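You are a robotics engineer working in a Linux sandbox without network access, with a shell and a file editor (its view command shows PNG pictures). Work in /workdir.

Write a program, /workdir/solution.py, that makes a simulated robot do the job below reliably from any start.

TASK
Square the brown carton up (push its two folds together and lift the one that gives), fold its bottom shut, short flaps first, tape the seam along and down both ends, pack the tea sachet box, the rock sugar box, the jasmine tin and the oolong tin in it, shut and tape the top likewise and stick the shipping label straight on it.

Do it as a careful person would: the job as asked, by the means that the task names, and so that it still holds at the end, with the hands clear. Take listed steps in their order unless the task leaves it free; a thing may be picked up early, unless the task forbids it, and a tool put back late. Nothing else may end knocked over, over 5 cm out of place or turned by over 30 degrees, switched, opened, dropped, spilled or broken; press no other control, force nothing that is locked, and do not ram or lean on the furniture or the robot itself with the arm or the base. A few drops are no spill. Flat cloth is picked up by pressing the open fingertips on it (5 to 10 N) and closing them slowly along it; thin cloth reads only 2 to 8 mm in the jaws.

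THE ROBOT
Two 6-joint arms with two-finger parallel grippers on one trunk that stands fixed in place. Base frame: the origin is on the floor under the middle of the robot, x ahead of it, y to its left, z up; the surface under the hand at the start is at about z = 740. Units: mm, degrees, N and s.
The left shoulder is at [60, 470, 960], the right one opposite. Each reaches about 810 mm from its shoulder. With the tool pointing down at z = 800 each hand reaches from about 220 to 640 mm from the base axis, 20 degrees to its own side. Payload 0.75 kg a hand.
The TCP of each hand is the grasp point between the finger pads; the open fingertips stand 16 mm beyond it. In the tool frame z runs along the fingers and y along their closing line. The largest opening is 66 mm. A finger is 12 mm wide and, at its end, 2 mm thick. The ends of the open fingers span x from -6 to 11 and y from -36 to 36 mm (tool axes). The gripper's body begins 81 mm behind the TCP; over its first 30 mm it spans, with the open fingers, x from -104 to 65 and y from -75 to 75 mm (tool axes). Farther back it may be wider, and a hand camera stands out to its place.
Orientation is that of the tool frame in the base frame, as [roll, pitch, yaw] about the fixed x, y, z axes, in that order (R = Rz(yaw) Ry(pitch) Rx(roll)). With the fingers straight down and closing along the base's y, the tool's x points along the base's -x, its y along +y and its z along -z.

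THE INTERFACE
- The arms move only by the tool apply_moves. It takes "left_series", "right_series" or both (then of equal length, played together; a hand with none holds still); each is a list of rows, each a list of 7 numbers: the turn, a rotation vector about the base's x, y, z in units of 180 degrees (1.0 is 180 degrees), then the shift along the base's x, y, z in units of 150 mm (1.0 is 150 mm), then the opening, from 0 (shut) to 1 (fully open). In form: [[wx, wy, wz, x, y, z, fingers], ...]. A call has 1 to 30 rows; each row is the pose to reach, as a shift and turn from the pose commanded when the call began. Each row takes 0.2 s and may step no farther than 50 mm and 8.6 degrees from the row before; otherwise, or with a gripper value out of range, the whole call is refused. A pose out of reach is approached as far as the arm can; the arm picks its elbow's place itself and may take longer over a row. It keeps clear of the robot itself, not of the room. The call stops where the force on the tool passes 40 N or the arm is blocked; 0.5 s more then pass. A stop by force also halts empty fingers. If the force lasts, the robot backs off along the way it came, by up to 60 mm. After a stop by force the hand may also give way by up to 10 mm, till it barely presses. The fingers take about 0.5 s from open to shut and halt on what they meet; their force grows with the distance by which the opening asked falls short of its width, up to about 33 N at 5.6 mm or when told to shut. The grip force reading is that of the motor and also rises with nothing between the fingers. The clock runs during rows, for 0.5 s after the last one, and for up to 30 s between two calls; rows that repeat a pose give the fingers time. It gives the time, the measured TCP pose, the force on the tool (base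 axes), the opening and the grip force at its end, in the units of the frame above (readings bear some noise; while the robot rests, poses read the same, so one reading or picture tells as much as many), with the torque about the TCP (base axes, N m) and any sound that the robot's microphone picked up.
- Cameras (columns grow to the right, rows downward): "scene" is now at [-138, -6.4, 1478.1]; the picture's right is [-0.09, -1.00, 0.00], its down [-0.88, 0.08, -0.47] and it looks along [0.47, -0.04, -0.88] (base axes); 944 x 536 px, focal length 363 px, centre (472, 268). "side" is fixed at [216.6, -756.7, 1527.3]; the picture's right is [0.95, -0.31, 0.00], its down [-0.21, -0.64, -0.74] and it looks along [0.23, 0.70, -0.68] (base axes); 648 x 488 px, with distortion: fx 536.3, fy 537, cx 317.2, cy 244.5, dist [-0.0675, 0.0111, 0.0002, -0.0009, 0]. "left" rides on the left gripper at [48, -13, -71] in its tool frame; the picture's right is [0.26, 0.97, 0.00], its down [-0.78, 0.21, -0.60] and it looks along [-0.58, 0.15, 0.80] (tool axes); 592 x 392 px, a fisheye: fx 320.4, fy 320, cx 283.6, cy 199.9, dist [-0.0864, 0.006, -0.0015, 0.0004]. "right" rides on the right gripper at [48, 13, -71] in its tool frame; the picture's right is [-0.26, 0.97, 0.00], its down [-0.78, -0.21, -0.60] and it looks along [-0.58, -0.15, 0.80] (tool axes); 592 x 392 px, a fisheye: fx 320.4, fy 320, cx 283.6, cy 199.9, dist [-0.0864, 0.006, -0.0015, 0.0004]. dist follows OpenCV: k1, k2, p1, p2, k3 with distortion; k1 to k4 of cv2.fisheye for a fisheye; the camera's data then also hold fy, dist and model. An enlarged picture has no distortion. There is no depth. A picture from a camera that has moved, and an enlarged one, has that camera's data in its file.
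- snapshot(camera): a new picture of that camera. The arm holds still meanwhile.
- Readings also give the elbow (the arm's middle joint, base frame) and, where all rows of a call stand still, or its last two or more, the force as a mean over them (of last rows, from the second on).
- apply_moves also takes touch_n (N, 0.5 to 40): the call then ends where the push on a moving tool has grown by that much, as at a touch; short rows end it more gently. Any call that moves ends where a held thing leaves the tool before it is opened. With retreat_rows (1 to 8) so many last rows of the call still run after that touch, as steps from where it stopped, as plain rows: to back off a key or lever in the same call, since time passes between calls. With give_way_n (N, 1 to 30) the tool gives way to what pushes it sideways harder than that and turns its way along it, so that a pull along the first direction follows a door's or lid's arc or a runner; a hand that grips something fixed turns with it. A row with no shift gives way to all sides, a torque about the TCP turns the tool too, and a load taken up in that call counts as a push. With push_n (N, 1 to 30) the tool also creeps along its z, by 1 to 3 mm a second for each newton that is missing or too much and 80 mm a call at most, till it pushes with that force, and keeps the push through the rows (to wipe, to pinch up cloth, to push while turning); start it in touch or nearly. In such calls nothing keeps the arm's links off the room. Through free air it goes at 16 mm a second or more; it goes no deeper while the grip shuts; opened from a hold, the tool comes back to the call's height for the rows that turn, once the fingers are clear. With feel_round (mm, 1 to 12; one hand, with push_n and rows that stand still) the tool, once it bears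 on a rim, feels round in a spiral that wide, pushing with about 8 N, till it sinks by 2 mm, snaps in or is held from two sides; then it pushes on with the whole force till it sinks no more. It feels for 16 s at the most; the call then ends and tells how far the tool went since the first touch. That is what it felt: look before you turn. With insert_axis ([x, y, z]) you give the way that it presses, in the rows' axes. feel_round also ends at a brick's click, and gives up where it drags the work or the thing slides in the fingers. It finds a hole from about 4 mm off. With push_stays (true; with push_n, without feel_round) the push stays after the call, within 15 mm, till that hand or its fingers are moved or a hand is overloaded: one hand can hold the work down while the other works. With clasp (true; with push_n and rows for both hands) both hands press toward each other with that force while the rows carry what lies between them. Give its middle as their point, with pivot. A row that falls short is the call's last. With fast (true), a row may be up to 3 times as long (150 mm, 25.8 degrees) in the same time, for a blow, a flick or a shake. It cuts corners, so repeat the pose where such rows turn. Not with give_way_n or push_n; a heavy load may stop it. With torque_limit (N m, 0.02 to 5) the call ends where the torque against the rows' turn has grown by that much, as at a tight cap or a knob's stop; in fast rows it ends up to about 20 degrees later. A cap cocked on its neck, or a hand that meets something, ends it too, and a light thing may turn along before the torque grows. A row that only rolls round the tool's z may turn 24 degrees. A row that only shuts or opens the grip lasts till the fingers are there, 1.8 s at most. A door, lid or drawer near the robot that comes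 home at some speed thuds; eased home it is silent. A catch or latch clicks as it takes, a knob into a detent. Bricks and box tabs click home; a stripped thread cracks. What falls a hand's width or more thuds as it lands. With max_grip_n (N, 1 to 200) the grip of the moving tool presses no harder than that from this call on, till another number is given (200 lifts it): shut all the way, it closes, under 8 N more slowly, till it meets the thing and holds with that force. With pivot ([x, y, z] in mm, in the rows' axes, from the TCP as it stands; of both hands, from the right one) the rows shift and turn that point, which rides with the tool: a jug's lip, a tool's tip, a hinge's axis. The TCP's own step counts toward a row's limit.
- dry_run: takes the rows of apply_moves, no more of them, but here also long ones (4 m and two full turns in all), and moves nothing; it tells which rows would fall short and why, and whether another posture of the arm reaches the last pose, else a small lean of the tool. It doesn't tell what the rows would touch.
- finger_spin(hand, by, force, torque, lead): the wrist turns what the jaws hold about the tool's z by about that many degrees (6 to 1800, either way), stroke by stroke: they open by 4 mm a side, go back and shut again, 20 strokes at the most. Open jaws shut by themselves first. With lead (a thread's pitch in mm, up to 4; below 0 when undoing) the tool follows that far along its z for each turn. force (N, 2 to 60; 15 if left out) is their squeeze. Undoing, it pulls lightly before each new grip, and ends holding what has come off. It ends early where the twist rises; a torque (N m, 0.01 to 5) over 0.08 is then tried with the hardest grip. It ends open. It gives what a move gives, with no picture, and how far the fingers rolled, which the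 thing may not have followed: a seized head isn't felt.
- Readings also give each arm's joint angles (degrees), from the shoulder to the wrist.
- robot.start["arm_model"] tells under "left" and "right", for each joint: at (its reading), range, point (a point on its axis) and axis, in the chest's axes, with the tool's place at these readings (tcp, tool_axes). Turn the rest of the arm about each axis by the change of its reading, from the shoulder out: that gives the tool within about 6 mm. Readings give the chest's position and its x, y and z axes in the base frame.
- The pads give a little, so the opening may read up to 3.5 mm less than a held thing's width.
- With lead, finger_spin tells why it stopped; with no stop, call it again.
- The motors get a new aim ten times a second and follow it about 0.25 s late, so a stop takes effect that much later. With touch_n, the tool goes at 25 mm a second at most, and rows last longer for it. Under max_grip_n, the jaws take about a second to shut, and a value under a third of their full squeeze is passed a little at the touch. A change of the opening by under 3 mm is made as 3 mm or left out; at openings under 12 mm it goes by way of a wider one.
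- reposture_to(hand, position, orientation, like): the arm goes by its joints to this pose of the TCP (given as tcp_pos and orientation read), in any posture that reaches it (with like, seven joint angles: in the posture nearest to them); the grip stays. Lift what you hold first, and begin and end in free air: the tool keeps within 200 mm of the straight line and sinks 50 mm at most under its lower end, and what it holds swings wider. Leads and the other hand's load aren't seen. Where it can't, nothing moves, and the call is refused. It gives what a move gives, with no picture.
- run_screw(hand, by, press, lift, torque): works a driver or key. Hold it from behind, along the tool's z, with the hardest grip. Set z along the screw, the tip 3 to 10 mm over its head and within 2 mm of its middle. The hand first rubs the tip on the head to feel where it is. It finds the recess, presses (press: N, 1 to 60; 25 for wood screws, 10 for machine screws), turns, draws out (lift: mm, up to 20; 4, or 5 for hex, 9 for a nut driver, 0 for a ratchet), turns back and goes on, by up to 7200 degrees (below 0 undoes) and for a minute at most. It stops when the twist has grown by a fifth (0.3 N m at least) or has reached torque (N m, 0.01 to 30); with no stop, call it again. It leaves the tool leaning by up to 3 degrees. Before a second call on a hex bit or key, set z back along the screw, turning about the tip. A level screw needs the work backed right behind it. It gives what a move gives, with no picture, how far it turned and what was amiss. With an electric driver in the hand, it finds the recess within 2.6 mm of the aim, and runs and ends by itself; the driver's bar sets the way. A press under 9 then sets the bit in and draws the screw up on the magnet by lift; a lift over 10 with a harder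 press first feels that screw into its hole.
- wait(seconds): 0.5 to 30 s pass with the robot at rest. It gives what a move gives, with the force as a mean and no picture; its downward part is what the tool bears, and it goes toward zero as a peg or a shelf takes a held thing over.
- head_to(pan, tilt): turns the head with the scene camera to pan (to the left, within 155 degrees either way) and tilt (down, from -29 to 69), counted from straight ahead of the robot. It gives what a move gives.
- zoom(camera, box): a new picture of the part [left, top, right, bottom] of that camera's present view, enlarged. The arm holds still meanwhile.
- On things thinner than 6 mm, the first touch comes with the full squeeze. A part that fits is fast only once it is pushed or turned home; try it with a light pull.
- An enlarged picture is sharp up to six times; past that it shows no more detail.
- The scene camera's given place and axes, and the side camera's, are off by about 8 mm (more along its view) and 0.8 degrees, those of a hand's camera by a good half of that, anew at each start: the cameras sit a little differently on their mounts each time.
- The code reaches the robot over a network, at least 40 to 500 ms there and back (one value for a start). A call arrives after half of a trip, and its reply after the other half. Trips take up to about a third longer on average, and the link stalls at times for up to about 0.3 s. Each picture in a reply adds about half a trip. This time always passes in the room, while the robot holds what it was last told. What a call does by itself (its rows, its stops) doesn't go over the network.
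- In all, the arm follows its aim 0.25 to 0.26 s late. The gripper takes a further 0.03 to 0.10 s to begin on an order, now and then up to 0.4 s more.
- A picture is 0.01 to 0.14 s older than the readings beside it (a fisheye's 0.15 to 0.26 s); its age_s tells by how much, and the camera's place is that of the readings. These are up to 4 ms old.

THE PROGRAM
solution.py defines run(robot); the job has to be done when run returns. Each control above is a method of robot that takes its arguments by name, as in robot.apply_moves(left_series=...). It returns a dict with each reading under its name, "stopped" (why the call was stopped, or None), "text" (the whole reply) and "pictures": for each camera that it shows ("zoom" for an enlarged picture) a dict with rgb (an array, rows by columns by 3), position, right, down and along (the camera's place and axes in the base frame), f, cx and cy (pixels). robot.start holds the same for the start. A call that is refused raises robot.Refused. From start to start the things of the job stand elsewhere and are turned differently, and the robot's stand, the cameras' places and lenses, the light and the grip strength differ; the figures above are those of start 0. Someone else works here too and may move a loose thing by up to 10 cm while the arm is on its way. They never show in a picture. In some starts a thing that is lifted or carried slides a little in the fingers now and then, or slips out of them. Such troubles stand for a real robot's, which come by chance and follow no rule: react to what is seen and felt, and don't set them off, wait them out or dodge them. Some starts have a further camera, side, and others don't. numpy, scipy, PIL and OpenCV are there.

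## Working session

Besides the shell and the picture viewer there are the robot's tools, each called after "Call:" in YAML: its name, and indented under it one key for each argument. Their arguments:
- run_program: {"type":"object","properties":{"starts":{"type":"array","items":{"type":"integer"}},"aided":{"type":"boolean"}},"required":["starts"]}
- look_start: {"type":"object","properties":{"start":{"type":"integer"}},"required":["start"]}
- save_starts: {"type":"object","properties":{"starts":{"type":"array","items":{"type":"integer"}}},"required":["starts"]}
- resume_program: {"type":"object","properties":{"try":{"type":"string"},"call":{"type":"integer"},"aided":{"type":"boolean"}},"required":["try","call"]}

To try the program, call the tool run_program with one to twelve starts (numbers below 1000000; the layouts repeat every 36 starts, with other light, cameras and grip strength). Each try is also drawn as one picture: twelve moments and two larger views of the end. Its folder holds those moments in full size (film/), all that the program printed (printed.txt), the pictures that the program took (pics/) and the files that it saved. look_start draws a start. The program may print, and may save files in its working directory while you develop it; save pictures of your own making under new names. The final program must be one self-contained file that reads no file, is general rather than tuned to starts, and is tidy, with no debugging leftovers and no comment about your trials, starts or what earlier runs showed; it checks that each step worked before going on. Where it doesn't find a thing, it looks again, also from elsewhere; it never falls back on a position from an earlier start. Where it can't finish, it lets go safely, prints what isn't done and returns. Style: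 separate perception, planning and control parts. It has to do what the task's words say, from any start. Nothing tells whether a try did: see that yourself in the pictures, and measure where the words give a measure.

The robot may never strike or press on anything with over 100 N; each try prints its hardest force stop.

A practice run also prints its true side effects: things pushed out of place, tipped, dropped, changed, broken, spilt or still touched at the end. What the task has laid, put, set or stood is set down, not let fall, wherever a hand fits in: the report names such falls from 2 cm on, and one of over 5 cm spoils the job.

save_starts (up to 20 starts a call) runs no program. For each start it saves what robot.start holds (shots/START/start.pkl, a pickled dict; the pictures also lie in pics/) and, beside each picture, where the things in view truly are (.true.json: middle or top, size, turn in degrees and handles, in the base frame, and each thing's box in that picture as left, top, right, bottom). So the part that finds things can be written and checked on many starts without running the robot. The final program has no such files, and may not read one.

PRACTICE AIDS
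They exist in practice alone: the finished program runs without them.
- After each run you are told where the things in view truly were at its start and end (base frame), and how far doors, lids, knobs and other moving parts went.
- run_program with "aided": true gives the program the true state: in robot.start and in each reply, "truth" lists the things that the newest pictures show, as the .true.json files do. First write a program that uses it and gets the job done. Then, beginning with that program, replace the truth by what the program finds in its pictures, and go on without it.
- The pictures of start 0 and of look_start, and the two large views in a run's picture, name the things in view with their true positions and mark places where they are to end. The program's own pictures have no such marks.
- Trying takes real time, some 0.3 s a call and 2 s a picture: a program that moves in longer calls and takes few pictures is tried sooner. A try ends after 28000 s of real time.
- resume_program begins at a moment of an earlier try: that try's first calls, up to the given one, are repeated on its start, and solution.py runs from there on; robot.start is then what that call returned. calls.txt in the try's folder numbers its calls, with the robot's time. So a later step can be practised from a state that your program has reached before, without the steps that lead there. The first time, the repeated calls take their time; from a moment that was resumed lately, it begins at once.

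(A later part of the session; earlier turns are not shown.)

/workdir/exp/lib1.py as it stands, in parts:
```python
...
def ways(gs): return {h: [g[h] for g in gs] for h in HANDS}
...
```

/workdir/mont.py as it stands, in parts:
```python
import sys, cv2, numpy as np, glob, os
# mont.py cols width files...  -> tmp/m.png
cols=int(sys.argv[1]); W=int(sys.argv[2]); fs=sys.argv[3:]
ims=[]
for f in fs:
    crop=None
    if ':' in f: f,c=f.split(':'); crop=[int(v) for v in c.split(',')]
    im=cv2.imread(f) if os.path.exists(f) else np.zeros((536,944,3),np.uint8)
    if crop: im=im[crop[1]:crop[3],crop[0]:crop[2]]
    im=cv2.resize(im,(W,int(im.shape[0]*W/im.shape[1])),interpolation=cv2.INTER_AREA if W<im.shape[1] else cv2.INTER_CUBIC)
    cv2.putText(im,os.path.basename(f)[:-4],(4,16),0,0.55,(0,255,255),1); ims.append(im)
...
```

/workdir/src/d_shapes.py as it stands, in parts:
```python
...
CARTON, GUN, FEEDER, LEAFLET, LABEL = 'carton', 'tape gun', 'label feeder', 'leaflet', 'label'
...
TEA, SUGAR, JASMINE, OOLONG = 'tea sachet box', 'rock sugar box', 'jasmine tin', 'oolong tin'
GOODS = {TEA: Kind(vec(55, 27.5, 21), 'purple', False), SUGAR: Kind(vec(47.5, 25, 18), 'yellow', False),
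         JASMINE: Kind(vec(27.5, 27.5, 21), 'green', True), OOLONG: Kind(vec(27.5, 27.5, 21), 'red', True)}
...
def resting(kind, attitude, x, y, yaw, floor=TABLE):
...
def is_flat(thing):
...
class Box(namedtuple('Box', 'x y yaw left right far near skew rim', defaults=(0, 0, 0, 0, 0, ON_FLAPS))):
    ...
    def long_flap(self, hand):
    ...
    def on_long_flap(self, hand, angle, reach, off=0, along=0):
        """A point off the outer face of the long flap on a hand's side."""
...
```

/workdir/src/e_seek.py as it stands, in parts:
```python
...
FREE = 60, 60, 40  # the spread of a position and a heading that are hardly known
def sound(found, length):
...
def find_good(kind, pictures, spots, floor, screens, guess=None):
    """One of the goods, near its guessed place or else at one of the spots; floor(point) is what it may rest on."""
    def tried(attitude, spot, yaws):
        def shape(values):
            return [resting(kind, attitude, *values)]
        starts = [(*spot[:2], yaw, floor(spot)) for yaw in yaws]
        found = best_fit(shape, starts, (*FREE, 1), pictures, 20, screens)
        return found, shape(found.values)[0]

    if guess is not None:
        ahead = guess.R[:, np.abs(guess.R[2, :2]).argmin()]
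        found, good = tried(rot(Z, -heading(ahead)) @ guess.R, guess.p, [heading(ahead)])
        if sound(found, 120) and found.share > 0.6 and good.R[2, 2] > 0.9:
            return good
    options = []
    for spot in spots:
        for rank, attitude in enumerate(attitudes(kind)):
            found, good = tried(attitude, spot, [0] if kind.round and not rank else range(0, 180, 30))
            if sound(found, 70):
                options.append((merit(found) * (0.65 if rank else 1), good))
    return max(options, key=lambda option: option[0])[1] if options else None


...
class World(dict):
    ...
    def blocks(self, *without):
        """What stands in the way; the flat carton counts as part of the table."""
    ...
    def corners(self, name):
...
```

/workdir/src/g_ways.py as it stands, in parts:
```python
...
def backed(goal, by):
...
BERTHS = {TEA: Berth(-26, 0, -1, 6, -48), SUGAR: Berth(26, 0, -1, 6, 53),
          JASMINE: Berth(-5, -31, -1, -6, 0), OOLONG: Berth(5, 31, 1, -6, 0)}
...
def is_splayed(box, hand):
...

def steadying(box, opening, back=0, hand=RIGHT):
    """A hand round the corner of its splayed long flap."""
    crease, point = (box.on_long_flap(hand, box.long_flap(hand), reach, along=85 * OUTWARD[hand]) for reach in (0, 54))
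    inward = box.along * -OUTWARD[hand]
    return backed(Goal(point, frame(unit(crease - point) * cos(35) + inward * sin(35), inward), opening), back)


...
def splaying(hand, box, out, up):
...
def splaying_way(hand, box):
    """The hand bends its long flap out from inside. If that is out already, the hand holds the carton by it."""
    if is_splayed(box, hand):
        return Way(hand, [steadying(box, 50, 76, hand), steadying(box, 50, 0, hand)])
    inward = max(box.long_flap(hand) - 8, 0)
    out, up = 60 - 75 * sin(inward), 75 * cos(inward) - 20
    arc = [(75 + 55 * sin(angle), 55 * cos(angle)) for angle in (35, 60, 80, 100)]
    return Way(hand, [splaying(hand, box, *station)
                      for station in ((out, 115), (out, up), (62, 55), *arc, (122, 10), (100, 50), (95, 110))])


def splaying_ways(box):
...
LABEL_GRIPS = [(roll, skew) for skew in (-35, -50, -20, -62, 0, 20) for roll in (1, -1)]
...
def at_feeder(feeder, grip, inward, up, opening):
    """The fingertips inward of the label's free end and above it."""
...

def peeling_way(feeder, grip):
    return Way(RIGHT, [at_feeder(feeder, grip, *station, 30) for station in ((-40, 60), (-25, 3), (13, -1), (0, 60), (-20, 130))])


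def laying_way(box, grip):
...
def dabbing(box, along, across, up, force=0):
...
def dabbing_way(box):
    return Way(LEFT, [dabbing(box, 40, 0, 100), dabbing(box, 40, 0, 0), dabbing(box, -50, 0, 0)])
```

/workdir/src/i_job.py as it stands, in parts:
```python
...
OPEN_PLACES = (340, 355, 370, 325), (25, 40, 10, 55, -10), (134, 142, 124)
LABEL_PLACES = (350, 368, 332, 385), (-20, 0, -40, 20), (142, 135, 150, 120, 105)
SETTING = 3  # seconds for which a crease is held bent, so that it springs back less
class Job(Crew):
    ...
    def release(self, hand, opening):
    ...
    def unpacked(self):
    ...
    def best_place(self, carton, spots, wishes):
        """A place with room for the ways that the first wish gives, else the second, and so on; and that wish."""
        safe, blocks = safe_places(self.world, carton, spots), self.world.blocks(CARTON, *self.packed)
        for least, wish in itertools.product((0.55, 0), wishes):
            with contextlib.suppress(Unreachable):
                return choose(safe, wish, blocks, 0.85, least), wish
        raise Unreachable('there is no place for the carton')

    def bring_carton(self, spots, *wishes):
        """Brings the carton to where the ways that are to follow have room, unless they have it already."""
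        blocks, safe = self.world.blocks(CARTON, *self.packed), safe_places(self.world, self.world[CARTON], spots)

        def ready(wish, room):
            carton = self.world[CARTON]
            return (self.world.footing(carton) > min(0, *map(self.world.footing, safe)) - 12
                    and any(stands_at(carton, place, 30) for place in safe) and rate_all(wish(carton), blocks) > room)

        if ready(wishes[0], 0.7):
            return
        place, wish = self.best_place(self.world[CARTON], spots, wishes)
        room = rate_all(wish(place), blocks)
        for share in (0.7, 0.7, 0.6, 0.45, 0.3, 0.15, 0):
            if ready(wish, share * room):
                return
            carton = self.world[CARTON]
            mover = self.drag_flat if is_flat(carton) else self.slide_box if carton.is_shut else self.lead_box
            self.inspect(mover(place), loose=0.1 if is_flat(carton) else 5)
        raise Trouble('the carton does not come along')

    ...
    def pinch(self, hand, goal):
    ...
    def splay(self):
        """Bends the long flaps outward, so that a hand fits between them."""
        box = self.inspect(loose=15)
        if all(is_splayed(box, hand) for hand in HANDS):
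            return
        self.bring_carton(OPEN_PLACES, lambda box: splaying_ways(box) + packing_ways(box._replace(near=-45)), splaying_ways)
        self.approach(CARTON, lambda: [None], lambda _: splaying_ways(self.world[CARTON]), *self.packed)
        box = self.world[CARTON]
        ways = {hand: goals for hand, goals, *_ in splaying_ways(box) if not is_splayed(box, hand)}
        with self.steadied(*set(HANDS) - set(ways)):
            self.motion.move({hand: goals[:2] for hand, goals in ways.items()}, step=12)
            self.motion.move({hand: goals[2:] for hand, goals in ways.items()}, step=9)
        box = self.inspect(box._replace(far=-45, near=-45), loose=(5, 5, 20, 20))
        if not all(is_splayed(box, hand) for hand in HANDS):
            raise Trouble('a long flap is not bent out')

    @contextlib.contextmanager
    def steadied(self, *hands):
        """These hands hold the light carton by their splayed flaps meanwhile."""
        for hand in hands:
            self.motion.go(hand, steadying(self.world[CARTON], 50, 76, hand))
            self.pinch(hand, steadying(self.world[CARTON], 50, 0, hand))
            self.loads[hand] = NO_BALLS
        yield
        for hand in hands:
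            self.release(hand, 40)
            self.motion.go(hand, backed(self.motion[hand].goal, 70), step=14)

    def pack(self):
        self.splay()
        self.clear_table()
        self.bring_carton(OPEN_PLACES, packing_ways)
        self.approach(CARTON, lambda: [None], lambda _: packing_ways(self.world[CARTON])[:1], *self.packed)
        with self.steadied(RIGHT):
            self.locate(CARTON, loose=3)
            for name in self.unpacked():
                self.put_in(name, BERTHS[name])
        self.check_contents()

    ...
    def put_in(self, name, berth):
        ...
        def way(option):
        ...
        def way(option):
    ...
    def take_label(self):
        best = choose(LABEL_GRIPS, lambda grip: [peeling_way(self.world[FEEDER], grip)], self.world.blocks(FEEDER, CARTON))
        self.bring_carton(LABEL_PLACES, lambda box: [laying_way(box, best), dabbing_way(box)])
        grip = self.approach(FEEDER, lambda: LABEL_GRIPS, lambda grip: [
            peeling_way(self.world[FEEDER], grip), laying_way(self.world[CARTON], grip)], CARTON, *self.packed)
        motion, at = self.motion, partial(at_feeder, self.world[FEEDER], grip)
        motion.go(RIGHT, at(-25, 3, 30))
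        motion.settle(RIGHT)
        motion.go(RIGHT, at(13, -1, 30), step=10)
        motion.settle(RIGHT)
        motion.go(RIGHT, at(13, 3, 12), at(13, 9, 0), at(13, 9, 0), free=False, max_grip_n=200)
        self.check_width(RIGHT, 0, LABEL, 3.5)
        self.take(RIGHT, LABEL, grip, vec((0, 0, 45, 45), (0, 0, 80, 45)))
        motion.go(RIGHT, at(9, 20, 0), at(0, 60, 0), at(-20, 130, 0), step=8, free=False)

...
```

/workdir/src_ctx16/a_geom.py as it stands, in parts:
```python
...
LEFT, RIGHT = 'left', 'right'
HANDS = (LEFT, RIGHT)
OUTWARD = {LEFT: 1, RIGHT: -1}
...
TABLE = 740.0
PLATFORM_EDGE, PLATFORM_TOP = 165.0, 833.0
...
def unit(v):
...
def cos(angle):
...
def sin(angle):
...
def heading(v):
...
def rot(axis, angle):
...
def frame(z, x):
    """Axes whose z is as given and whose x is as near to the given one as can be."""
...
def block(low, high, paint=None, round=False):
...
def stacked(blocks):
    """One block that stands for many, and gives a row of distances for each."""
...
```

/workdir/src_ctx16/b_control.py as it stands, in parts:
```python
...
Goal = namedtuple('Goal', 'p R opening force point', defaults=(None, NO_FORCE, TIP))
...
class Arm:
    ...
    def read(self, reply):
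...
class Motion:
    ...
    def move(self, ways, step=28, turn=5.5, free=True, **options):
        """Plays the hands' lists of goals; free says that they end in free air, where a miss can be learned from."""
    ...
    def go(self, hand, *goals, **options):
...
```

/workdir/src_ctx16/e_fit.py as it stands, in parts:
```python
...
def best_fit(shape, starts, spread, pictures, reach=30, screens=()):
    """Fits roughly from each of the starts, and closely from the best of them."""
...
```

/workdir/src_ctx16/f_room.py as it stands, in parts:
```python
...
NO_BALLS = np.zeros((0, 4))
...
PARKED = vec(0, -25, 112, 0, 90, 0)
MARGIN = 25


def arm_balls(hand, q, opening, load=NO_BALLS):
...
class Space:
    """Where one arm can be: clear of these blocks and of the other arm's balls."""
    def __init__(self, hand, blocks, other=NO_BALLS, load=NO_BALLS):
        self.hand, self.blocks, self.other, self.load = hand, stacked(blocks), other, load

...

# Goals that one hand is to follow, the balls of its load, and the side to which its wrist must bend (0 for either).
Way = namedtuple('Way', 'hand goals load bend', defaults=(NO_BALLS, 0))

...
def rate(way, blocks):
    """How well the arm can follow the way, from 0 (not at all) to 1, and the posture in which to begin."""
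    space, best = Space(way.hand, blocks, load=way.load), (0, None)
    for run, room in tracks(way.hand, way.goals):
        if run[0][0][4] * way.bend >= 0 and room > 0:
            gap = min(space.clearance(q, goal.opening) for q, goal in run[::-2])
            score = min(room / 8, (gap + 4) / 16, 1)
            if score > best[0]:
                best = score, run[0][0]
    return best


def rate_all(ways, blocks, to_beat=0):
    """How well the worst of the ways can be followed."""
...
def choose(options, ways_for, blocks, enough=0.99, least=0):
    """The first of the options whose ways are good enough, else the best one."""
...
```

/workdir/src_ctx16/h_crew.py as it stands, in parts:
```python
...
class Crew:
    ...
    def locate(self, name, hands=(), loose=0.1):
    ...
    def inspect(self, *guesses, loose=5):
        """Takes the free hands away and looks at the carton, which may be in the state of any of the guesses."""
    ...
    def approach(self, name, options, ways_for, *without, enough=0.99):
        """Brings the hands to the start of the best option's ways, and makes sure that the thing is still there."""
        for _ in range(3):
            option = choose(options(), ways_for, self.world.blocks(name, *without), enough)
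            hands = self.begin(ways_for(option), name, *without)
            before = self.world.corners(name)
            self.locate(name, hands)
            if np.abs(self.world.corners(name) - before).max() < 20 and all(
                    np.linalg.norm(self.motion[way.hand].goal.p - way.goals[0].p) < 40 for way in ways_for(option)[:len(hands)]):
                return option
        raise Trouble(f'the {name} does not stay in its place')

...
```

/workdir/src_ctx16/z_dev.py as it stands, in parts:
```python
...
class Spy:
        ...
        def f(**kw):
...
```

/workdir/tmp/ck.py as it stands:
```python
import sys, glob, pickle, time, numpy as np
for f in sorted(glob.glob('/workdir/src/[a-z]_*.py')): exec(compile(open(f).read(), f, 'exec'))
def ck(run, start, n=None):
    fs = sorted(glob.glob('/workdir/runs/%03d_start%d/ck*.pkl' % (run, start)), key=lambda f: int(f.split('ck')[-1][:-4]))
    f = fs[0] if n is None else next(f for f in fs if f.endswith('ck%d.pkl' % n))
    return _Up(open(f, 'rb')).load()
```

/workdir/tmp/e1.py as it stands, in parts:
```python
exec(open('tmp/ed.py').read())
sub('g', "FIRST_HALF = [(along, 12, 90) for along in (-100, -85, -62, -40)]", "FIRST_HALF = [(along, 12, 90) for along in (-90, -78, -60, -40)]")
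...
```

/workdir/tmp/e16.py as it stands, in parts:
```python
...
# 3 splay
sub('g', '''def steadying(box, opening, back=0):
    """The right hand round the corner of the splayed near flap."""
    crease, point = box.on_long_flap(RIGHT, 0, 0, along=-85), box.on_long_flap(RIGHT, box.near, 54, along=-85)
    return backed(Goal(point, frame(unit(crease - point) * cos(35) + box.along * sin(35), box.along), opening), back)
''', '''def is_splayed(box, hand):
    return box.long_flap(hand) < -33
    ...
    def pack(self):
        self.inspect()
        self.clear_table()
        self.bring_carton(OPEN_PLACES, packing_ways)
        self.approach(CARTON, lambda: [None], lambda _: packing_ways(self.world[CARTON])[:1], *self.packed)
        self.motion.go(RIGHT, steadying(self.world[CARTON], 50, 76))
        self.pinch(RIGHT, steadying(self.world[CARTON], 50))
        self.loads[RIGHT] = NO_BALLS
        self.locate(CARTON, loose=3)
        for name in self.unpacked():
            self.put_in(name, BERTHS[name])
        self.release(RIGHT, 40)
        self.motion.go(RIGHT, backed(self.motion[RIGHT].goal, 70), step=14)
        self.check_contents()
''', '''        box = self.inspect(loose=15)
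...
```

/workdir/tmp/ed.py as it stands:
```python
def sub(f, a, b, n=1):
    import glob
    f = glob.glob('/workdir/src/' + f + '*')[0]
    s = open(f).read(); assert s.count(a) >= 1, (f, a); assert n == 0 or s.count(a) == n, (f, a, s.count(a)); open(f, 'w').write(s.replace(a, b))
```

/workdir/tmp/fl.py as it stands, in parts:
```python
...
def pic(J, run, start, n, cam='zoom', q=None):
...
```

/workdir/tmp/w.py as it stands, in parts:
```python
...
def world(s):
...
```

```bash
cd /workdir; sed -n 62,66p src/e_seek.py; cat > tmp/pc.py <<'E'
import glob,sys
def pics(run,start,n0,n1):
    D='/workdir/runs/%03d_start%d/'%(run,start)
    calls=[(int(l.split()[0]),l.split()[3]) for l in open(D+'calls.txt') if len(l.split())>3]
    out=[]
    z=[c for c,k in calls if k=='zoom']; zs=sorted(glob.glob(D+'pics/*_zoom.png'),key=lambda f:int(f.split('/')[-1].split('_')[0]))
    s=[c for c,k in calls if k=='snapshot']; ss=sorted([f for f in glob.glob(D+'pics/*.png') if 'zoom' not in f and not f.split('/')[-1].startswith('000')],key=lambda f:int(f.split('/')[-1].split('_')[0]))
    return [f for c,f in sorted(list(zip(z,zs))+list(zip(s,ss))) if n0<=c<=n1]
if __name__=='__main__': print(' '.join(pics(*map(int,sys.argv[1:]))))
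E
python3 tmp/pc.py 100 30 661 670; python3 mont.py 2 560 $(python3 tmp/pc.py 100 30 661 670)
```

```text
                options.append((merit(found) * (0.65 if rank else 1), good))
    return max(options, key=lambda option: option[0])[1] if options else None


def from_guess(shape, guess, starts, spread, pictures, screens, reach=30):
/workdir/runs/100_start30/pics/723_left.png /workdir/runs/100_start30/pics/724_zoom.png /workdir/runs/100_start30/pics/729_left.png /workdir/runs/100_start30/pics/730_zoom.png
```

View /workdir/tmp/m.png

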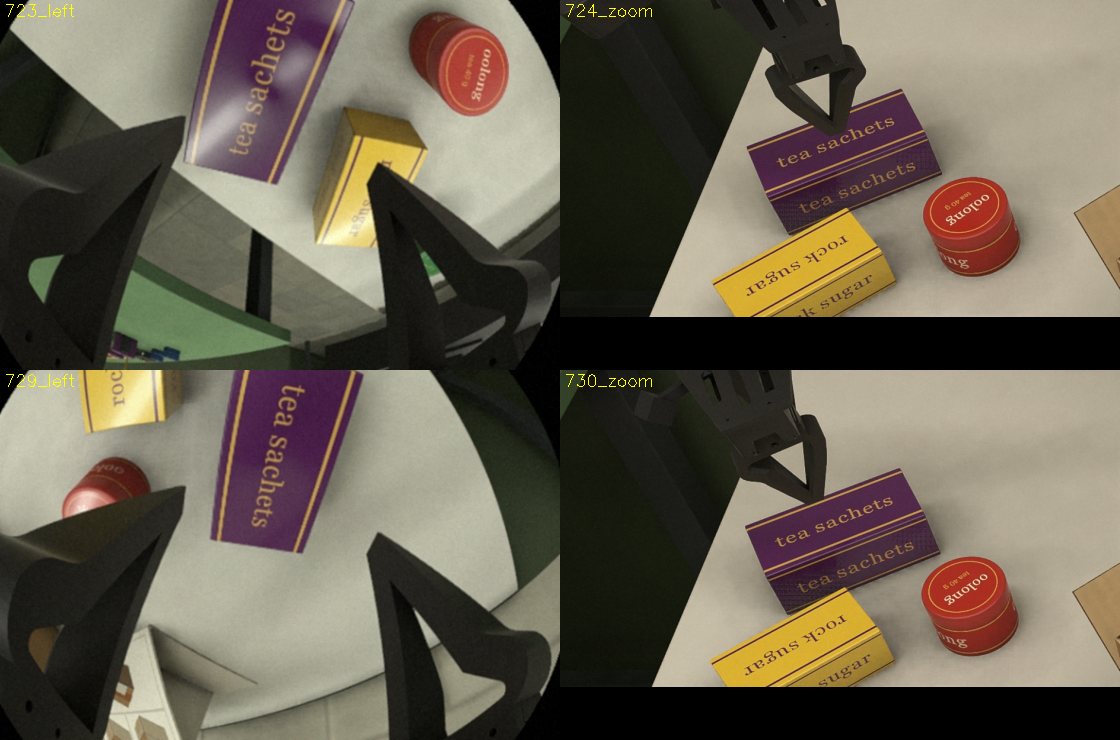

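```bash
cd /workdir; sed -n '/^PAINTS/,/^}/p;/^class Picture/,/def patches/p' src/e_fit.py | cut -c1-180 | head -60; cat > tmp/t1.py <<'E'
__name__='x'
exec(open('tmp/fl.py').read())
J=ck(100,30,643)[0]; P=pic(J,100,30,670); g=J.world[TEA]
f=best_fit(lambda v:[resting(GOODS[TEA],np.eye(3),*v)],[(530,401,heading(g.R[:,0]),TABLE)],(*FREE,1),[P],20,J.world.blocks(TEA))
print(f.values,f.share,f.length)
print([k for k in vars(P)])
m=P.paints[GOODS[TEA].paint] if hasattr(P,'paints') else None
E
python3 tmp/t1.py
```

```text
PAINTS = {'card': ((18, 0.25, 0.15), (39, 0.9, 9)), 'orange': ((20, 0.58, 0.2), (37, 1, 9)),
          'yellow': ((38, 0.42, 0.3), (58, 1, 9)), 'green': ((95, 0.22, 0.15), (165, 1, 9)),
          'purple': ((265, 0.22, 0.1), (325, 1, 9)), 'red': ((-15, 0.42, 0.2), (15, 1, 9)),
          'dark': ((-99, 0, 0), (999, 0.33, 0.45)), 'white': ((-99, 0, 0.62), (999, 0.17, 9))}
WORKTOP = vec(*[(x, y, TABLE) for x in range(230, 750, 12) for y in range(-600, 400, 12)])

Outline = namedtuple('Outline', 'part own points normals inner')
Fit = namedtuple('Fit', 'values share length')  # the share of the outline in view that was found, and its length


def table_colour(view):
    pixels = view.project(WORKTOP)
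    colours = view.rgb[tuple(pixels[view.shows(pixels)].astype(int).T[::-1])].astype(float)
    if len(colours) < 100:
        return None
    return np.median(colours[colours.min(axis=1) >= np.percentile(colours.min(axis=1), 70)], axis=0)


class Picture:
class Picture:
    """A view whose pixels are sorted by colour."""
    """A view whose pixels are sorted by colour."""


    def __init__(self, view, white):
    def __init__(self, view, white):
        self.view = view
        self.view = view
        rgb = (cv2.GaussianBlur(view.rgb, (0, 0), 0.7) / white).astype(np.float32)
        rgb = (cv2.GaussianBlur(view.rgb, (0, 0), 0.7) / white).astype(np.float32)
        self.hsv = cv2.cvtColor(rgb, cv2.COLOR_RGB2HSV)
        self.hsv = cv2.cvtColor(rgb, cv2.COLOR_RGB2HSV)
        self.hsv[..., 0] -= 360 * (self.hsv[..., 0] > 335)
        self.hsv[..., 0] -= 360 * (self.hsv[..., 0] > 335)
        self.layers = {name: cv2.inRange(self.hsv, *limits).astype(np.float32) / 255 for name, limits in PAINTS.items()}
        self.layers = {name: cv2.inRange(self.hsv, *limits).astype(np.float32) / 255 for name, limits in PAINTS.items()}
        brush = np.ones((int(2.5 * view.focal[0] / max(view.position[2] - TABLE, 250)) * 2 + 1,) * 2)
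        brush = np.ones((int(2.5 * view.focal[0] / max(view.position[2] - TABLE, 250)) * 2 + 1,) * 2)
        card = cv2.morphologyEx(self.layers['card'], cv2.MORPH_OPEN, brush)
        card = cv2.morphologyEx(self.layers['card'], cv2.MORPH_OPEN, brush)
        print_or_shade = ((self.hsv[..., 1] > 0.25) | (self.hsv[..., 2] < 0.42)) * (1 - card)
        print_or_shade = ((self.hsv[..., 1] > 0.25) | (self.hsv[..., 2] < 0.42)) * (1 - card)
        for paint in ('purple', 'green'):
        for paint in ('purple', 'green'):
            solid = cv2.morphologyEx(self.layers[paint], cv2.MORPH_OPEN, np.ones((3, 3)))
            solid = cv2.morphologyEx(self.layers[paint], cv2.MORPH_OPEN, np.ones((3, 3)))
            self.layers[paint] = np.maximum(solid, cv2.dilate(solid, brush, iterations=3) * print_or_shade)
            self.layers[paint] = np.maximum(solid, cv2.dilate(solid, brush, iterations=3) * print_or_shade)
        for kind in GOODS.values():
        for kind in GOODS.values():
            self.layers[kind.paint] = cv2.morphologyEx(self.layers[kind.paint], cv2.MORPH_CLOSE, brush)
            self.layers[kind.paint] = cv2.morphologyEx(self.layers[kind.paint], cv2.MORPH_CLOSE, brush)
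        self.layers['dark'] *= 1 - np.max([self.layers[name] for name in ('card', 'green', 'purple')], axis=0)
        self.layers['dark'] *= 1 - np.max([self.layers[name] for name in ('card', 'green', 'purple')], axis=0)
        self.layers['shade'] = np.log(self.hsv[..., 2] + 0.05)
        self.layers['shade'] = np.log(self.hsv[..., 2] + 0.05)
        self.layers['tape'] = np.log(rgb + 0.02) @ vec(1.5, -1, 0)  # tape is redder or brighter than card
        self.layers['tape'] = np.log(rgb + 0.02) @ vec(1.5, -1, 0)  # tape is redder or brighter than card
        self.layers['seen'] = np.ones_like(self.layers['shade'])
        self.layers['seen'] = np.ones_like(self.layers['shade'])
[522.2 398.  -58.8 739.7] 0.918918918918919 340
['view', 'hsv', 'layers']
```

```bash
cd /workdir; cat > tmp/e2.py <<'E'
exec(open('tmp/ed.py').read())
sub('e_seek', """    def tried(attitude, spot, yaws):""", """    def tried(attitude, spot, yaws, among=pictures):""")
sub('e_seek', "found = best_fit(shape, starts, (*FREE, 1), pictures, 20, screens)", "found = best_fit(shape, starts, (*FREE, 1), among, 20, screens)")
sub('e_seek', """    if guess is not None:
        ahead = guess.R[:, np.abs(guess.R[2, :2]).argmin()]
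        found, good = tried(rot(Z, -heading(ahead)) @ guess.R, guess.p, [heading(ahead)])
        if sound(found, 120) and found.share > 0.6 and good.R[2, 2] > 0.9:
            return good
""", """    if guess is not None and guess.R[2, 2] > 0.9:
        for among, share in ((pictures, 0.6), *[([picture], 0.72) for picture in pictures]):
            found, good = tried(np.eye(3), guess.p, [heading(guess.R[:, 0])], among)
            if sound(found, 120) and found.share > share:
                return good
""")
sub('h', """            if np.abs(self.world.corners(name) - before).max() < 20 and all(
""", """            moved = np.linalg.norm(self.world.corners(name)[:, None] - before, axis=2).min(axis=1).max()
            if moved < 24 and all(
""")
sub('f', """        self.hand, self.blocks, self.other, self.load = hand, stacked(blocks), other, load""",
 """        self.hand, self.blocks, self.other, self.load = hand, stacked([*blocks, OWN_ROOM]), other, load""")
sub('f', """MARGIN = 25
""", """MARGIN = 25
OWN_ROOM = block((-400, -700, TABLE + 25), (PLATFORM_EDGE + 12, 700, PLATFORM_TOP + 12))  # the robot keeps off its stand
""")
sub('i', """            self.inspect(mover(place), loose=0.1 if is_flat(carton) else 5)
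""", """            with contextlib.suppress(Unreachable):
                carton = mover(place)
            self.inspect(carton, loose=0.1 if is_flat(carton) else 5)
""")
E
python3 tmp/e2.py; grep -n -A8 "^def attitudes\|^def resting" src/d_shapes.py | head -24; sed -n '/^== 10/,$p' runs/100_start35/log.txt | head -12 | cut -c1-220;  sed -n '/^== 10/,$p' runs/100_start23/log.txt | grep -B3 -A3 STOP | cut -c1-220; grep -h "take_label" runs/100_start{35,23,14}/moves.txt | cut -c1-200 | sed 's/| l p.*| r/r/' | awk 'NR<=6 || NR>=13' | head -32; grep -n "FEEDER_PARTS\|LABEL_H" src/d_shapes.py
```

```text
43:def attitudes(kind):
44-    """The ways in which one of the goods can lie, the upright one first."""
45-    return [np.eye(3), rot(X, 90)] + ([] if kind.round else [rot(Y, 90)])
46-
47-
48:def resting(kind, attitude, x, y, yaw, floor=TABLE):
49-    return Block(vec(x, y, floor + np.abs(attitude[2]) @ kind.half), rot(Z, yaw) @ attitude, *kind)
50-
51-
52-def panel(start, end, middle, half):
53-    """A board from start to end that reaches to both sides along middle."""
54-    return Block((start + end) / 2, frame(np.cross(end - start, middle), end - start),
55-                 vec(np.linalg.norm(end - start) / 2, half, BOARD / 2), 'card')
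56-
== 10 tape the top done, ck 921, t 0 cpu 11
  [925] see carton (346,-2,154,90,90,90,92,-0,844) 0.75/2065 n1 err(2,0) y-0.7 
  [926] label None 0.00/0 | true (-280,-109,-31) y10.3 t0
   !! [934] STOP stopped in row 3 (right hand): the force on the tool passed its limit at 46 N (the readings are from after the
  [934] TROUBLE stopped in row 3 (right hand): the force on the tool passed its limit at 46 N (the readings are from @ persist:2169 label:2786 take_label:2808
  [934]  | l p(294,471,1057) miss(0,0,0) r0 F(2,0,1) w5.2 | r p(474,-188,876) miss(0,0,0) r0 F(3,3,1) w29.6
  [944] see carton (355,9,159,90,90,90,92,-0,844) 0.73/2010 n1 err(3,-0) y-0.4 
  [945] label None 0.00/0 | true (-265,-146,-31) y5.6 t0
  [945] place (350,-20,142) wish 0/1 rate 1.00 footing 62 cpu 0
  [959] see carton (353,9,160,90,90,90,92,0,844) 0.56/2775 n3 err(-1,1) y-1.4 BBF:90 BTF:90 BW:92 FTF:90 LBF:90 LTF:90 LW:88 RTF:90 RW:88
  [971] see carton (349,-20,142,90,90,90,91,-0,844) 0.75/2005 n1 err(2,0) y-0.3 
   !! [979] STOP stopped in row 3 (right hand): the force on the tool passed its limit at 47 N (the readings are from after the
== 10 tape the top done, ck 995, t 0 cpu 43
  [1000] see carton (319,-58,137,90,90,89,94,-1,844) 0.74/1685 n1 err(3,-2) y-0.8 RTF:90
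  [1001] label None 0.00/0 | true (-315,93,-31) y30.2 t0
   !! [1012] STOP stopped in row 2 (right hand): the force on the tool passed its limit at 56 N (the readings are from after the
  [1012] TROUBLE stopped in row 2 (right hand): the force on the tool passed its limit at 56 N (the readings are from @ persist:2169 label:2786 take_label:2809
  [1012]  | l p(301,470,1056) miss(0,0,0) r0 F(-1,-1,0) w6.8 | r p(539,-182,863) miss(0,0,0) r0 F(0,0,4) w29.8
  [1024] see carton (308,-53,139,90,90,89,94,-1,844) 0.74/1635 n1 err(3,-1) y-0.8 RTF:90
  [1011] take_label<label | r p(538,-181,865) miss(-10,-8,-47) r4 F(-4,-5,15) w29.8
  [1035] take_label<label | r p(530,-188,819) miss(-1,-1,-1) r1 F(-3,-4,2) w29.8
  [1036] take_label<label | r p(528,-190,817) miss(0,1,1) r1 F(-2,-2,1) w29.8
  [1037] take_label<label | r p(530,-189,819) miss(-2,-0,-1) r0 F(3,4,-2) w29.8
  [1038] take_label<label | r p(565,-196,814) miss(0,-1,0) r1 F(-3,-3,2) w29.8
  [1039] take_label<label | r p(566,-197,828) miss(-1,-0,-4) r1 F(5,5,-2) w0.3
  [1197] take_label<label | r p(619,-346,811) miss(2,1,3) r1 F(2,2,-1) w29.8
  [1198] take_label<label | r p(621,-348,828) miss(-0,2,-4) r1 F(5,3,-3) w0.2
  [1199] take_label<label | r p(588,-342,946) miss(0,0,-1) r0 F(4,2,-2) w0.2
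21:LABEL_HALF, LABEL_HEIGHT = vec(57, 38, 0.3), 75.0
22:FEEDER_PARTS = [block((-24, -59, 0), (84, 59, 73), 'dark'),
23:                Block(Z * LABEL_HEIGHT, np.eye(3), LABEL_HALF, 'white')]
```

```bash
cd /workdir; grep "\[93[1-4]\]" runs/100_start35/moves.txt | sed 's/| l p.*| r/r/'; grep "feeder" runs/100_start35/log.txt runs/100_start23/log.txt | cut -c1-150 | sed -n '1,3p;8,14p'; ls runs/100_start35/trouble* runs/100_start23/trouble*; python3 mont.py 2 600 runs/100_start35/trouble934.png runs/100_start23/trouble1012.png
```

```text
runs/100_start23/trouble1012.png
runs/100_start23/trouble779.png
runs/100_start23/trouble807.png
runs/100_start23/trouble835.png
runs/100_start35/trouble1017.png
runs/100_start35/trouble934.png
runs/100_start35/trouble979.png
runs/100_start35/trouble998.png
```

View /workdir/tmp/m.png

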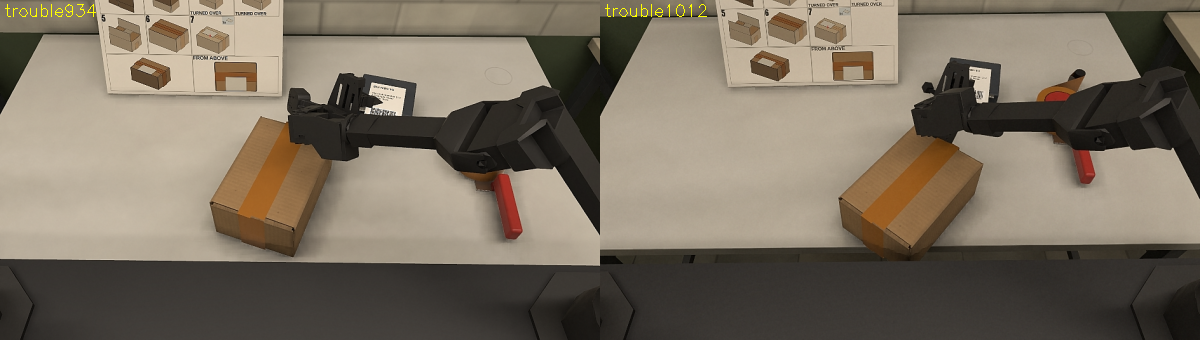

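```bash
cd /workdir; cat > tmp/e3.py <<'E'
exec(open('tmp/ed.py').read())
sub('f', """# Goals that one hand is to follow, the balls of its load, and the side to which its wrist must bend (0 for either).
Way = namedtuple('Way', 'hand goals load bend', defaults=(NO_BALLS, 0))""",
"""# Goals that one hand is to follow, the balls of its load, the side to which its wrist must bend (0 for either),
# and what it has to keep clear of, if that differs from the other ways of the same work.
Way = namedtuple('Way', 'hand goals load bend blocks', defaults=(NO_BALLS, 0, None))""")
sub('f', "space, best = Space(way.hand, blocks, load=way.load), (0, None)", "space, best = Space(way.hand, way.blocks or blocks, load=way.load), (0, None)")
sub('g', """def peeling_way(feeder, grip):
    return Way(RIGHT, [at_feeder(feeder, grip, *station, 30) for station in ((-40, 60), (-25, 3), (13, -1), (0, 60), (-20, 130))])
""", """def peeling_way(world, grip, *carton):
    stations = (-40, 60), (-25, 3), (13, -1), (0, 60), (-20, 130)
    return Way(RIGHT, [at_feeder(world[FEEDER], grip, *station, 30) for station in stations],
               blocks=[*world.blocks(FEEDER, CARTON), *carton])
""")
sub('g', """    return Way(LEFT, [dabbing(box, 40, 0, 100), dabbing(box, 40, 0, 0), dabbing(box, -50, 0, 0)])""",
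"""    return Way(LEFT, [dabbing(box, 40, 0, 100), dabbing(box, 40, 0, 0), dabbing(box, -50, 0, 0)])


def labelling_ways(world, grip, box):
    return [peeling_way(world, grip, *box.blocks()), laying_way(box, grip), dabbing_way(box)]""")
sub('i', """        best = choose(LABEL_GRIPS, lambda grip: [peeling_way(self.world[FEEDER], grip)], self.world.blocks(FEEDER, CARTON))
        self.bring_carton(LABEL_PLACES, lambda box: [laying_way(box, best), dabbing_way(box)])
        grip = self.approach(FEEDER, lambda: LABEL_GRIPS, lambda grip: [
            peeling_way(self.world[FEEDER], grip), laying_way(self.world[CARTON], grip)], CARTON, *self.packed)
""", """        world, blocks = self.world, self.world.blocks(CARTON, *self.packed)
        grips = [grip for grip in LABEL_GRIPS if rate(peeling_way(world, grip), blocks)[0] > 0]
        grips.sort(key=lambda grip: rate_all(labelling_ways(world, grip, world[CARTON]), blocks) <= 0.7)
        self.bring_carton(LABEL_PLACES, *[partial(labelling_ways, world, grip) for grip in grips or LABEL_GRIPS[:1]])
        grip = self.approach(FEEDER, lambda: LABEL_GRIPS, lambda grip: labelling_ways(world, grip, world[CARTON])[:2],
                             CARTON, *self.packed)
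""")
sub('i', "LABEL_PLACES = (350, 368, 332, 385), (-20, 0, -40, 20), (142, 135, 150, 120, 105)", "LABEL_PLACES = (350, 370, 330, 310), (-20, 10, -50, 40, 65), (142, 130, 154, 115)")
E
python3 tmp/e3.py; sed -n '/^== 6/,$p' runs/100_start4/log.txt | cut -c1-200 | sed 's/ err([^)]*) y\S*//; s/ BBF:90//;s/ FBF:90//;s/ RBF:90//;s/ LBF:90//' | head -32; grep "splay" runs/100_start4/moves.txt | cut -c1-190 | head -14
```

```text
== 6 turn the carton upright done, ck 507, t 0 cpu 19
  [509] see carton (349,-21,91,1,4,3,19,0,844) 0.85/1940 n1 LTF:2 RTF:2 RW:90
  [509] place (340,25,134) wish 0/2 rate 1.00 footing 16 cpu 0
  [521] see carton (349,-21,91,1,3,3,19,0,844) 0.70/3095 n3 BTF:1 BW:90 FTF:0 LBF:91 LTF:2 LW:90 RBF:91 RTF:2 RW:90
  [536] see carton (341,28,133,-2,1,3,1,-2,844) 0.78/2290 n1 FTF:0 LTF:0
  [550] see carton (340,28,133,-2,1,3,1,-2,844) 0.69/3525 n3 BTF:1 BW:90 FTF:0 LTF:0 LW:90 RTF:-0 RW:90
  [560] see carton (378,61,128,-2,0,-5,-45,-1,844) 0.69/2270 n1 FTF:-8 LTF:0 LW:90
  [560] TROUBLE a long flap is not bent out @ persist:2169 splay:2525
  [560]  | l p(297,471,1055) miss(1,-1,2) r0 F(1,-0,-1) w66.0 | r p(296,-470,1055) miss(3,-0,3) r1 F(4,-0,1) w66.0
  [568] see carton (378,61,128,-2,0,-5,-46,-2,844) 0.69/2230 n1 FTF:-8 LTF:0 LW:90
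  [580] see carton (378,61,129,-2,0,-5,-46,-1,844) 0.62/3980 n3 BTF:-44 BW:90 FTF:-8 LTF:0 LW:90 RTF:-0 RW:90
  [594] see carton (404,56,122,-3,2,-5,-47,-1,844) 0.65/2170 n1 LTF:0 LW:90
  [594] TROUBLE a long flap is not bent out @ persist:2169 splay:2525
  [594]  | l p(298,470,1055) miss(1,-0,2) r0 F(3,-0,1) w66.0 | r p(300,-468,1058) miss(-2,-2,-1) r1 F(1,-0,-2) w39.6
  [602] see carton (403,57,122,-2,-0,-5,-46,-1,844) 0.67/2235 n1 LTF:0 LW:90
  [602] place (340,25,134) wish 0/2 rate 1.00 footing 16 cpu 0
  [608] see carton (403,57,122,-2,-0,-5,-46,-1,844) 0.63/3225 n2 BTF:-44 BW:90 FTF:-8 LTF:0 RTF:-0 RW:90
  [617] see carton (338,25,133,-2,0,-6,-45,-2,844) 0.66/2020 n1 FTF:-8 LTF:0
  [629] see carton (339,25,134,-2,0,-6,-45,-1,844) 0.60/3725 n3 BTF:-44 BW:90 FTF:-8 LTF:0 LW:90 RTF:-0 RW:90
  [643] see carton (363,24,127,-2,1,-6,-45,-1,844) 0.66/2140 n1 LTF:0
  [643] TROUBLE a long flap is not bent out @ persist:2169 splay:2525
  [643]  | l p(297,471,1055) miss(1,-1,3) r0 F(2,-0,0) w66.0 | r p(300,-472,1058) miss(-2,2,-1) r1 F(1,0,-3) w39.6
  [651] see carton (363,24,127,-2,1,-6,-45,-1,844) 0.69/2220 n1 LTF:0
  [663] see carton (363,23,127,-2,1,-6,-45,-1,844) 0.62/3915 n3 BTF:-44 BW:90 FTF:-8 LTF:0 LW:90 RTF:-0 RW:90
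  [677] see carton (385,20,121,-2,-0,-5,-46,-1,844) 0.66/2160 n1 LTF:0
  [677] TROUBLE a long flap is not bent out @ persist:2169 splay:2525
  [677]  | l p(299,470,1056) miss(-1,-0,2) r0 F(2,-1,-0) w66.0 | r p(300,-470,1059) miss(-1,-0,-1) r0 F(1,-0,-2) w39.6
GAVE UP open its top wide a long flap is not bent out
  [551] splay<persist | l p(371,76,899) miss(-0,-1,-0) r0 F(1,-1,2) w66.0 | r p(311,-21,898) miss(-1,2,1) r1 F(2,1,2) w66.0
  [553] splay<persist | l p(395,97,954) miss(2,1,-0) r0 F(-0,-0,-4) w66.0 | r p(286,-41,957) miss(-2,-1,-3) r1 F(0,0,-2) w66.0
  [581] steadied<splay | r p(334,-125,916) miss(0,1,0) r0 F(-3,-1,0) w50.2
  [584] splay<persist | l p(412,106,898) miss(-1,-1,1) r1 F(0,-2,2) w66.0
  [586] splay<persist | l p(437,126,955) miss(2,1,-1) r1 F(0,1,-2) w66.0
  [588] steadied<splay | r p(335,-120,913) miss(-0,1,-0) r0 F(2,2,-2) w39.6
  [630] steadied<splay | r p(311,-164,917) miss(-0,0,-0) r0 F(-2,-1,-0) w50.5
  [633] splay<persist | l p(370,72,900) miss(-1,-0,-1) r0 F(1,-1,3) w66.0
  [635] splay<persist | l p(393,96,954) miss(1,-1,0) r0 F(0,0,-2) w66.0
  [637] steadied<splay | r p(310,-157,914) miss(1,-1,-0) r0 F(3,2,-2) w39.6
  [664] steadied<splay | r p(314,-159,919) miss(1,-1,-2) r1 F(-2,-1,-0) w50.5
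  [667] splay<persist | l p(398,68,899) miss(-0,-0,-0) r0 F(2,-2,3) w66.0
  [669] splay<persist | l p(425,87,954) miss(0,1,-0) r0 F(-2,0,-4) w66.0
  [671] steadied<splay | r p(315,-157,913) miss(0,2,0) r0 F(2,3,-2) w39.6
```

```bash
cd /workdir; cat > tmp/e4.py <<'E'
exec(open('tmp/ed.py').read())
sub('g', '''    """The hand bends its long flap out from inside. If that is out already, the hand holds the carton by it."""
    if is_splayed(box, hand):
        return Way(hand, [steadying(box, 50, 76, hand), steadying(box, 50, 0, hand)])
    inward = max(box.long_flap(hand) - 8, 0)
    out, up = 60 - 75 * sin(inward), 75 * cos(inward) - 20
    arc = [(75 + 55 * sin(angle), 55 * cos(angle)) for angle in (35, 60, 80, 100)]
    return Way(hand, [splaying(hand, box, *station)
                      for station in ((out, 115), (out, up), (62, 55), *arc, (122, 10), (100, 50), (95, 110))])
''', '''    """The hand bends its long flap out from inside. If that is out already, it holds the light carton back by its wall."""
    inward = max(box.long_flap(hand) - 8, 0)
    out, up = 60 - 75 * sin(inward), 75 * cos(inward) - 20
    arc = [(75 + 55 * sin(angle), 55 * cos(angle)) for angle in (35, 60, 80, 100)]
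    bending = (out, 115), (out, up), (62, 55), *arc, (122, 10), (100, 50), (95, 110)
    backing = (58, 115), (58, -10), (72, -10), *[(80, -10)] * 5, (64, -10), (70, 110)
    return Way(hand, [splaying(hand, box, *station) for station in (backing if is_splayed(box, hand) else bending)])
''')
sub('g', '''def steadying(box, opening, back=0, hand=RIGHT):
    """A hand round the corner of its splayed long flap."""
    crease, point = (box.on_long_flap(hand, box.long_flap(hand), reach, along=85 * OUTWARD[hand]) for reach in (0, 54))
    inward = box.along * -OUTWARD[hand]
    return backed(Goal(point, frame(unit(crease - point) * cos(35) + inward * sin(35), inward), opening), back)
''', '''def steadying(box, opening, back=0):
    """The right hand round the corner of its splayed long flap."""
    crease, point = (box.on_long_flap(RIGHT, box.near, reach, along=-85) for reach in (0, 54))
    return backed(Goal(point, frame(unit(crease - point) * cos(35) + box.along * sin(35), box.along), opening), back)
''')
sub('i', '''        ways = {hand: goals for hand, goals, *_ in splaying_ways(box) if not is_splayed(box, hand)}
        with self.steadied(*set(HANDS) - set(ways)):
            self.motion.move({hand: goals[:2] for hand, goals in ways.items()}, step=12)
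            self.motion.move({hand: goals[2:] for hand, goals in ways.items()}, step=9)
''', '''        self.motion.move({hand: goals[:2] for hand, goals, *_ in splaying_ways(box)}, step=12)
        self.motion.move({hand: goals[2:] for hand, goals, *_ in splaying_ways(box)}, step=9)
''')
sub('i', '''    @contextlib.contextmanager
    def steadied(self, *hands):
        """These hands hold the light carton by their splayed flaps meanwhile."""
        for hand in hands:
            self.motion.go(hand, steadying(self.world[CARTON], 50, 76, hand))
            self.pinch(hand, steadying(self.world[CARTON], 50, 0, hand))
            self.loads[hand] = NO_BALLS
        yield
        for hand in hands:
            self.release(hand, 40)
            self.motion.go(hand, backed(self.motion[hand].goal, 70), step=14)

    def pack(self):
''', '''    def pack(self):
        """The right hand holds the light carton by a flap while the left one fills it."""
''')
sub('i', '''        with self.steadied(RIGHT):
            self.locate(CARTON, loose=3)
            for name in self.unpacked():
                self.put_in(name, BERTHS[name])
''', '''        self.motion.go(RIGHT, steadying(self.world[CARTON], 50, 76))
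        self.pinch(RIGHT, steadying(self.world[CARTON], 50))
        self.loads[RIGHT] = NO_BALLS
        self.locate(CARTON, loose=3)
        for name in self.unpacked():
            self.put_in(name, BERTHS[name])
        self.release(RIGHT, 40)
        self.motion.go(RIGHT, backed(self.motion[RIGHT].goal, 70), step=14)
''')
E
python3 tmp/e4.py; for s in 3 34; do echo "#### $s"; sed -n '/^== 1 /,$p' runs/100_start$s/log.txt | cut -c1-170 | sed 's/ err([^)]*) y\S*//' | grep -v "see [tjor]\|see label\|see feeder" | head -14;  grep "raise_fold\|push_folds" runs/100_start$s/moves.txt | cut -c1-170 | tail -8; done; for s in 1 14 18 20 22 23 26 30 35 4; do echo -n "$s: "; grep -B60 "^== 2 " runs/100_start$s/log.txt | grep "see carton" | tail -2 | sed 's/.*see carton \([^ ]*\).*/\1/' | tr '\n' ' '; echo; done
```

```text
#### 3
== 1 clear the goods out of the way done, ck 130, t 0 cpu 9
  [134] see carton (386,24,342,1) 0.81/1835 n1 
  [134] place (375,0,-20) wish 0/1 rate 0.47 footing 83 cpu 10
  [147] see carton (386,23,342,1) 0.75/2660 n3 
  [175] push h5.8 OK
  [189] see carton (410,89,341,88) 0.89/2145 n1 BBF:0 BW:92 LB
== 2 square the carton up done, ck 189, t 0 cpu 18
  [190] see carton (410,89,341,88) 0.89/2145 n1 BBF:0 BW:92 LB
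  [194] see carton (410,89,341,88) 0.89/2160 n1 BBF:0 BW:92 LB
  [194] TROUBLE there is no room for the arms @ persist:2169 stand_up:2363 approach:2108
  [194]  | l p(298,471,1057) miss(1,-1,0) r1 F(2,0,0) w5.9 | r p(299,-470,1056) miss(-0,0,1) r0 F(2,0,2) w6.6
  [202] see carton (410,89,341,88) 0.89/2160 n1 BBF:0 BW:92 LB
  [209] see carton (410,89,341,88) 0.88/2135 n1 BBF:0 BW:92 LB
  [209] TROUBLE there is no room for the arms @ persist:2169 stand_up:2363 approach:2108
  [176] raise_fold<square_up | l p(427,161,748) miss(7,3,1) r1 F(-2,1,8) w5.6 | r p(351,-85,897) miss(-1,-3,0) r0 F(-4,-6,-0) w6.6
  [177] raise_fold<square_up | r p(357,-67,893) miss(1,4,6) r1 F(-3,-6,12) w6.6
  [178] raise_fold<square_up | l p(446,216,751) miss(4,-4,3) r1 F(0,-0,-3) w5.9
  [179] raise_fold<square_up | l p(458,229,903) miss(-2,1,-0) r0 F(-1,0,-4) w5.9
  [180] raise_fold<square_up | r p(393,36,827) miss(2,13,15) r4 F(-6,-9,10) w6.6
  [182] raise_fold<square_up | r p(357,-74,910) miss(-2,-2,-2) r1 F(4,4,-0) w6.6
  [183] raise_fold<square_up | r p(357,-75,970) miss(-2,-1,-2) r0 F(0,0,-2) w6.6
#### 34
== 1 clear the goods out of the way done, ck 154, t 0 cpu 16
  [158] see carton (442,-94,25,1) 0.83/2175 n1 
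  [158] place (375,0,0) wish 0/1 rate 0.47 footing 53 cpu 12
  [170] see carton (443,-94,25,1) 0.73/2845 n3 
  [191] see carton (381,-9,2,1) 0.69/1780 n1 
  [203] see carton (380,-9,2,1) 0.66/2575 n3 
  [229] push h5.8 OK
  [243] see carton (382,163,2,52) 0.88/2050 n1 LBF:0 LTF:0 LW
  [256] see carton (382,162,2,51) 0.78/2995 n3 BBF:0 BTF:0 BW
  [262] TROUBLE the right arm cannot reach [385.  82. 905.] @ persist:2169 square_up:2291 raise_fold:2351
  [262]  | l p(375,350,903) miss(1,-2,1) r1 F(-1,-0,-3) w6.8 | r p(380,45,893) miss(5,-0,3) r0 F(-3,-5,16) w5.8
  [276] see carton (383,165,2,52) 0.88/2050 n1 LBF:0 LTF:0 LW
  [289] see carton (383,165,2,52) 0.82/3100 n3 BTF:0 BW:128 F
  [295] TROUBLE the right arm cannot reach [386.  81. 906.] @ persist:2169 square_up:2291 raise_fold:2351
  [326] raise_fold<square_up | l p(378,275,750) miss(2,4,-1) r1 F(1,-0,1) w7.6 | r p(380,24,891) miss(8,-5,3) r1 F(-3,-5,-0) w7.2
  [327] raise_fold<square_up | r p(378,39,868) miss(9,6,29) r4 F(-5,-6,-0) w7.2
  [328] raise_fold<square_up | l p(379,328,754) miss(-0,1,-1) r0 F(3,-0,-3) w7.6
  [329] raise_fold<square_up | l p(378,351,902) miss(-0,-2,2) r0 F(-0,1,-2) w7.6
  [359] raise_fold<square_up | l p(378,273,748) miss(2,6,0) r1 F(0,-1,4) w7.0 | r p(381,22,888) miss(6,-4,6) r0 F(-3,-5,-2) w6.2
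  [360] raise_fold<square_up | r p(380,37,864) miss(6,7,32) r3 F(-5,-6,-1) w6.2
  [361] raise_fold<square_up | l p(378,328,751) miss(1,1,2) r0 F(2,-1,-2) w7.0
  [362] raise_fold<square_up | l p(378,351,902) miss(-0,-2,1) r1 F(0,-1,-2) w7.0
1: (379,0,359,1) (385,49,356,91) 
14: (384,-3,358,1) (389,59,358,90) 
18: (385,-1,350,1) (403,50,349,89) 
20: (372,-2,-1,1) (381,46,-1,90) 
22: (378,4,0,1) (380,55,0,90) 
23: (381,3,1,1) (392,60,-2,90) 
26: (381,3,-1,1) (388,63,-1,90) 
30: (356,3,2,1) (362,65,-0,91) 
35: (372,6,358,1) (383,67,355,90) 
4: (364,24,1,1) (366,81,1,90) 
```

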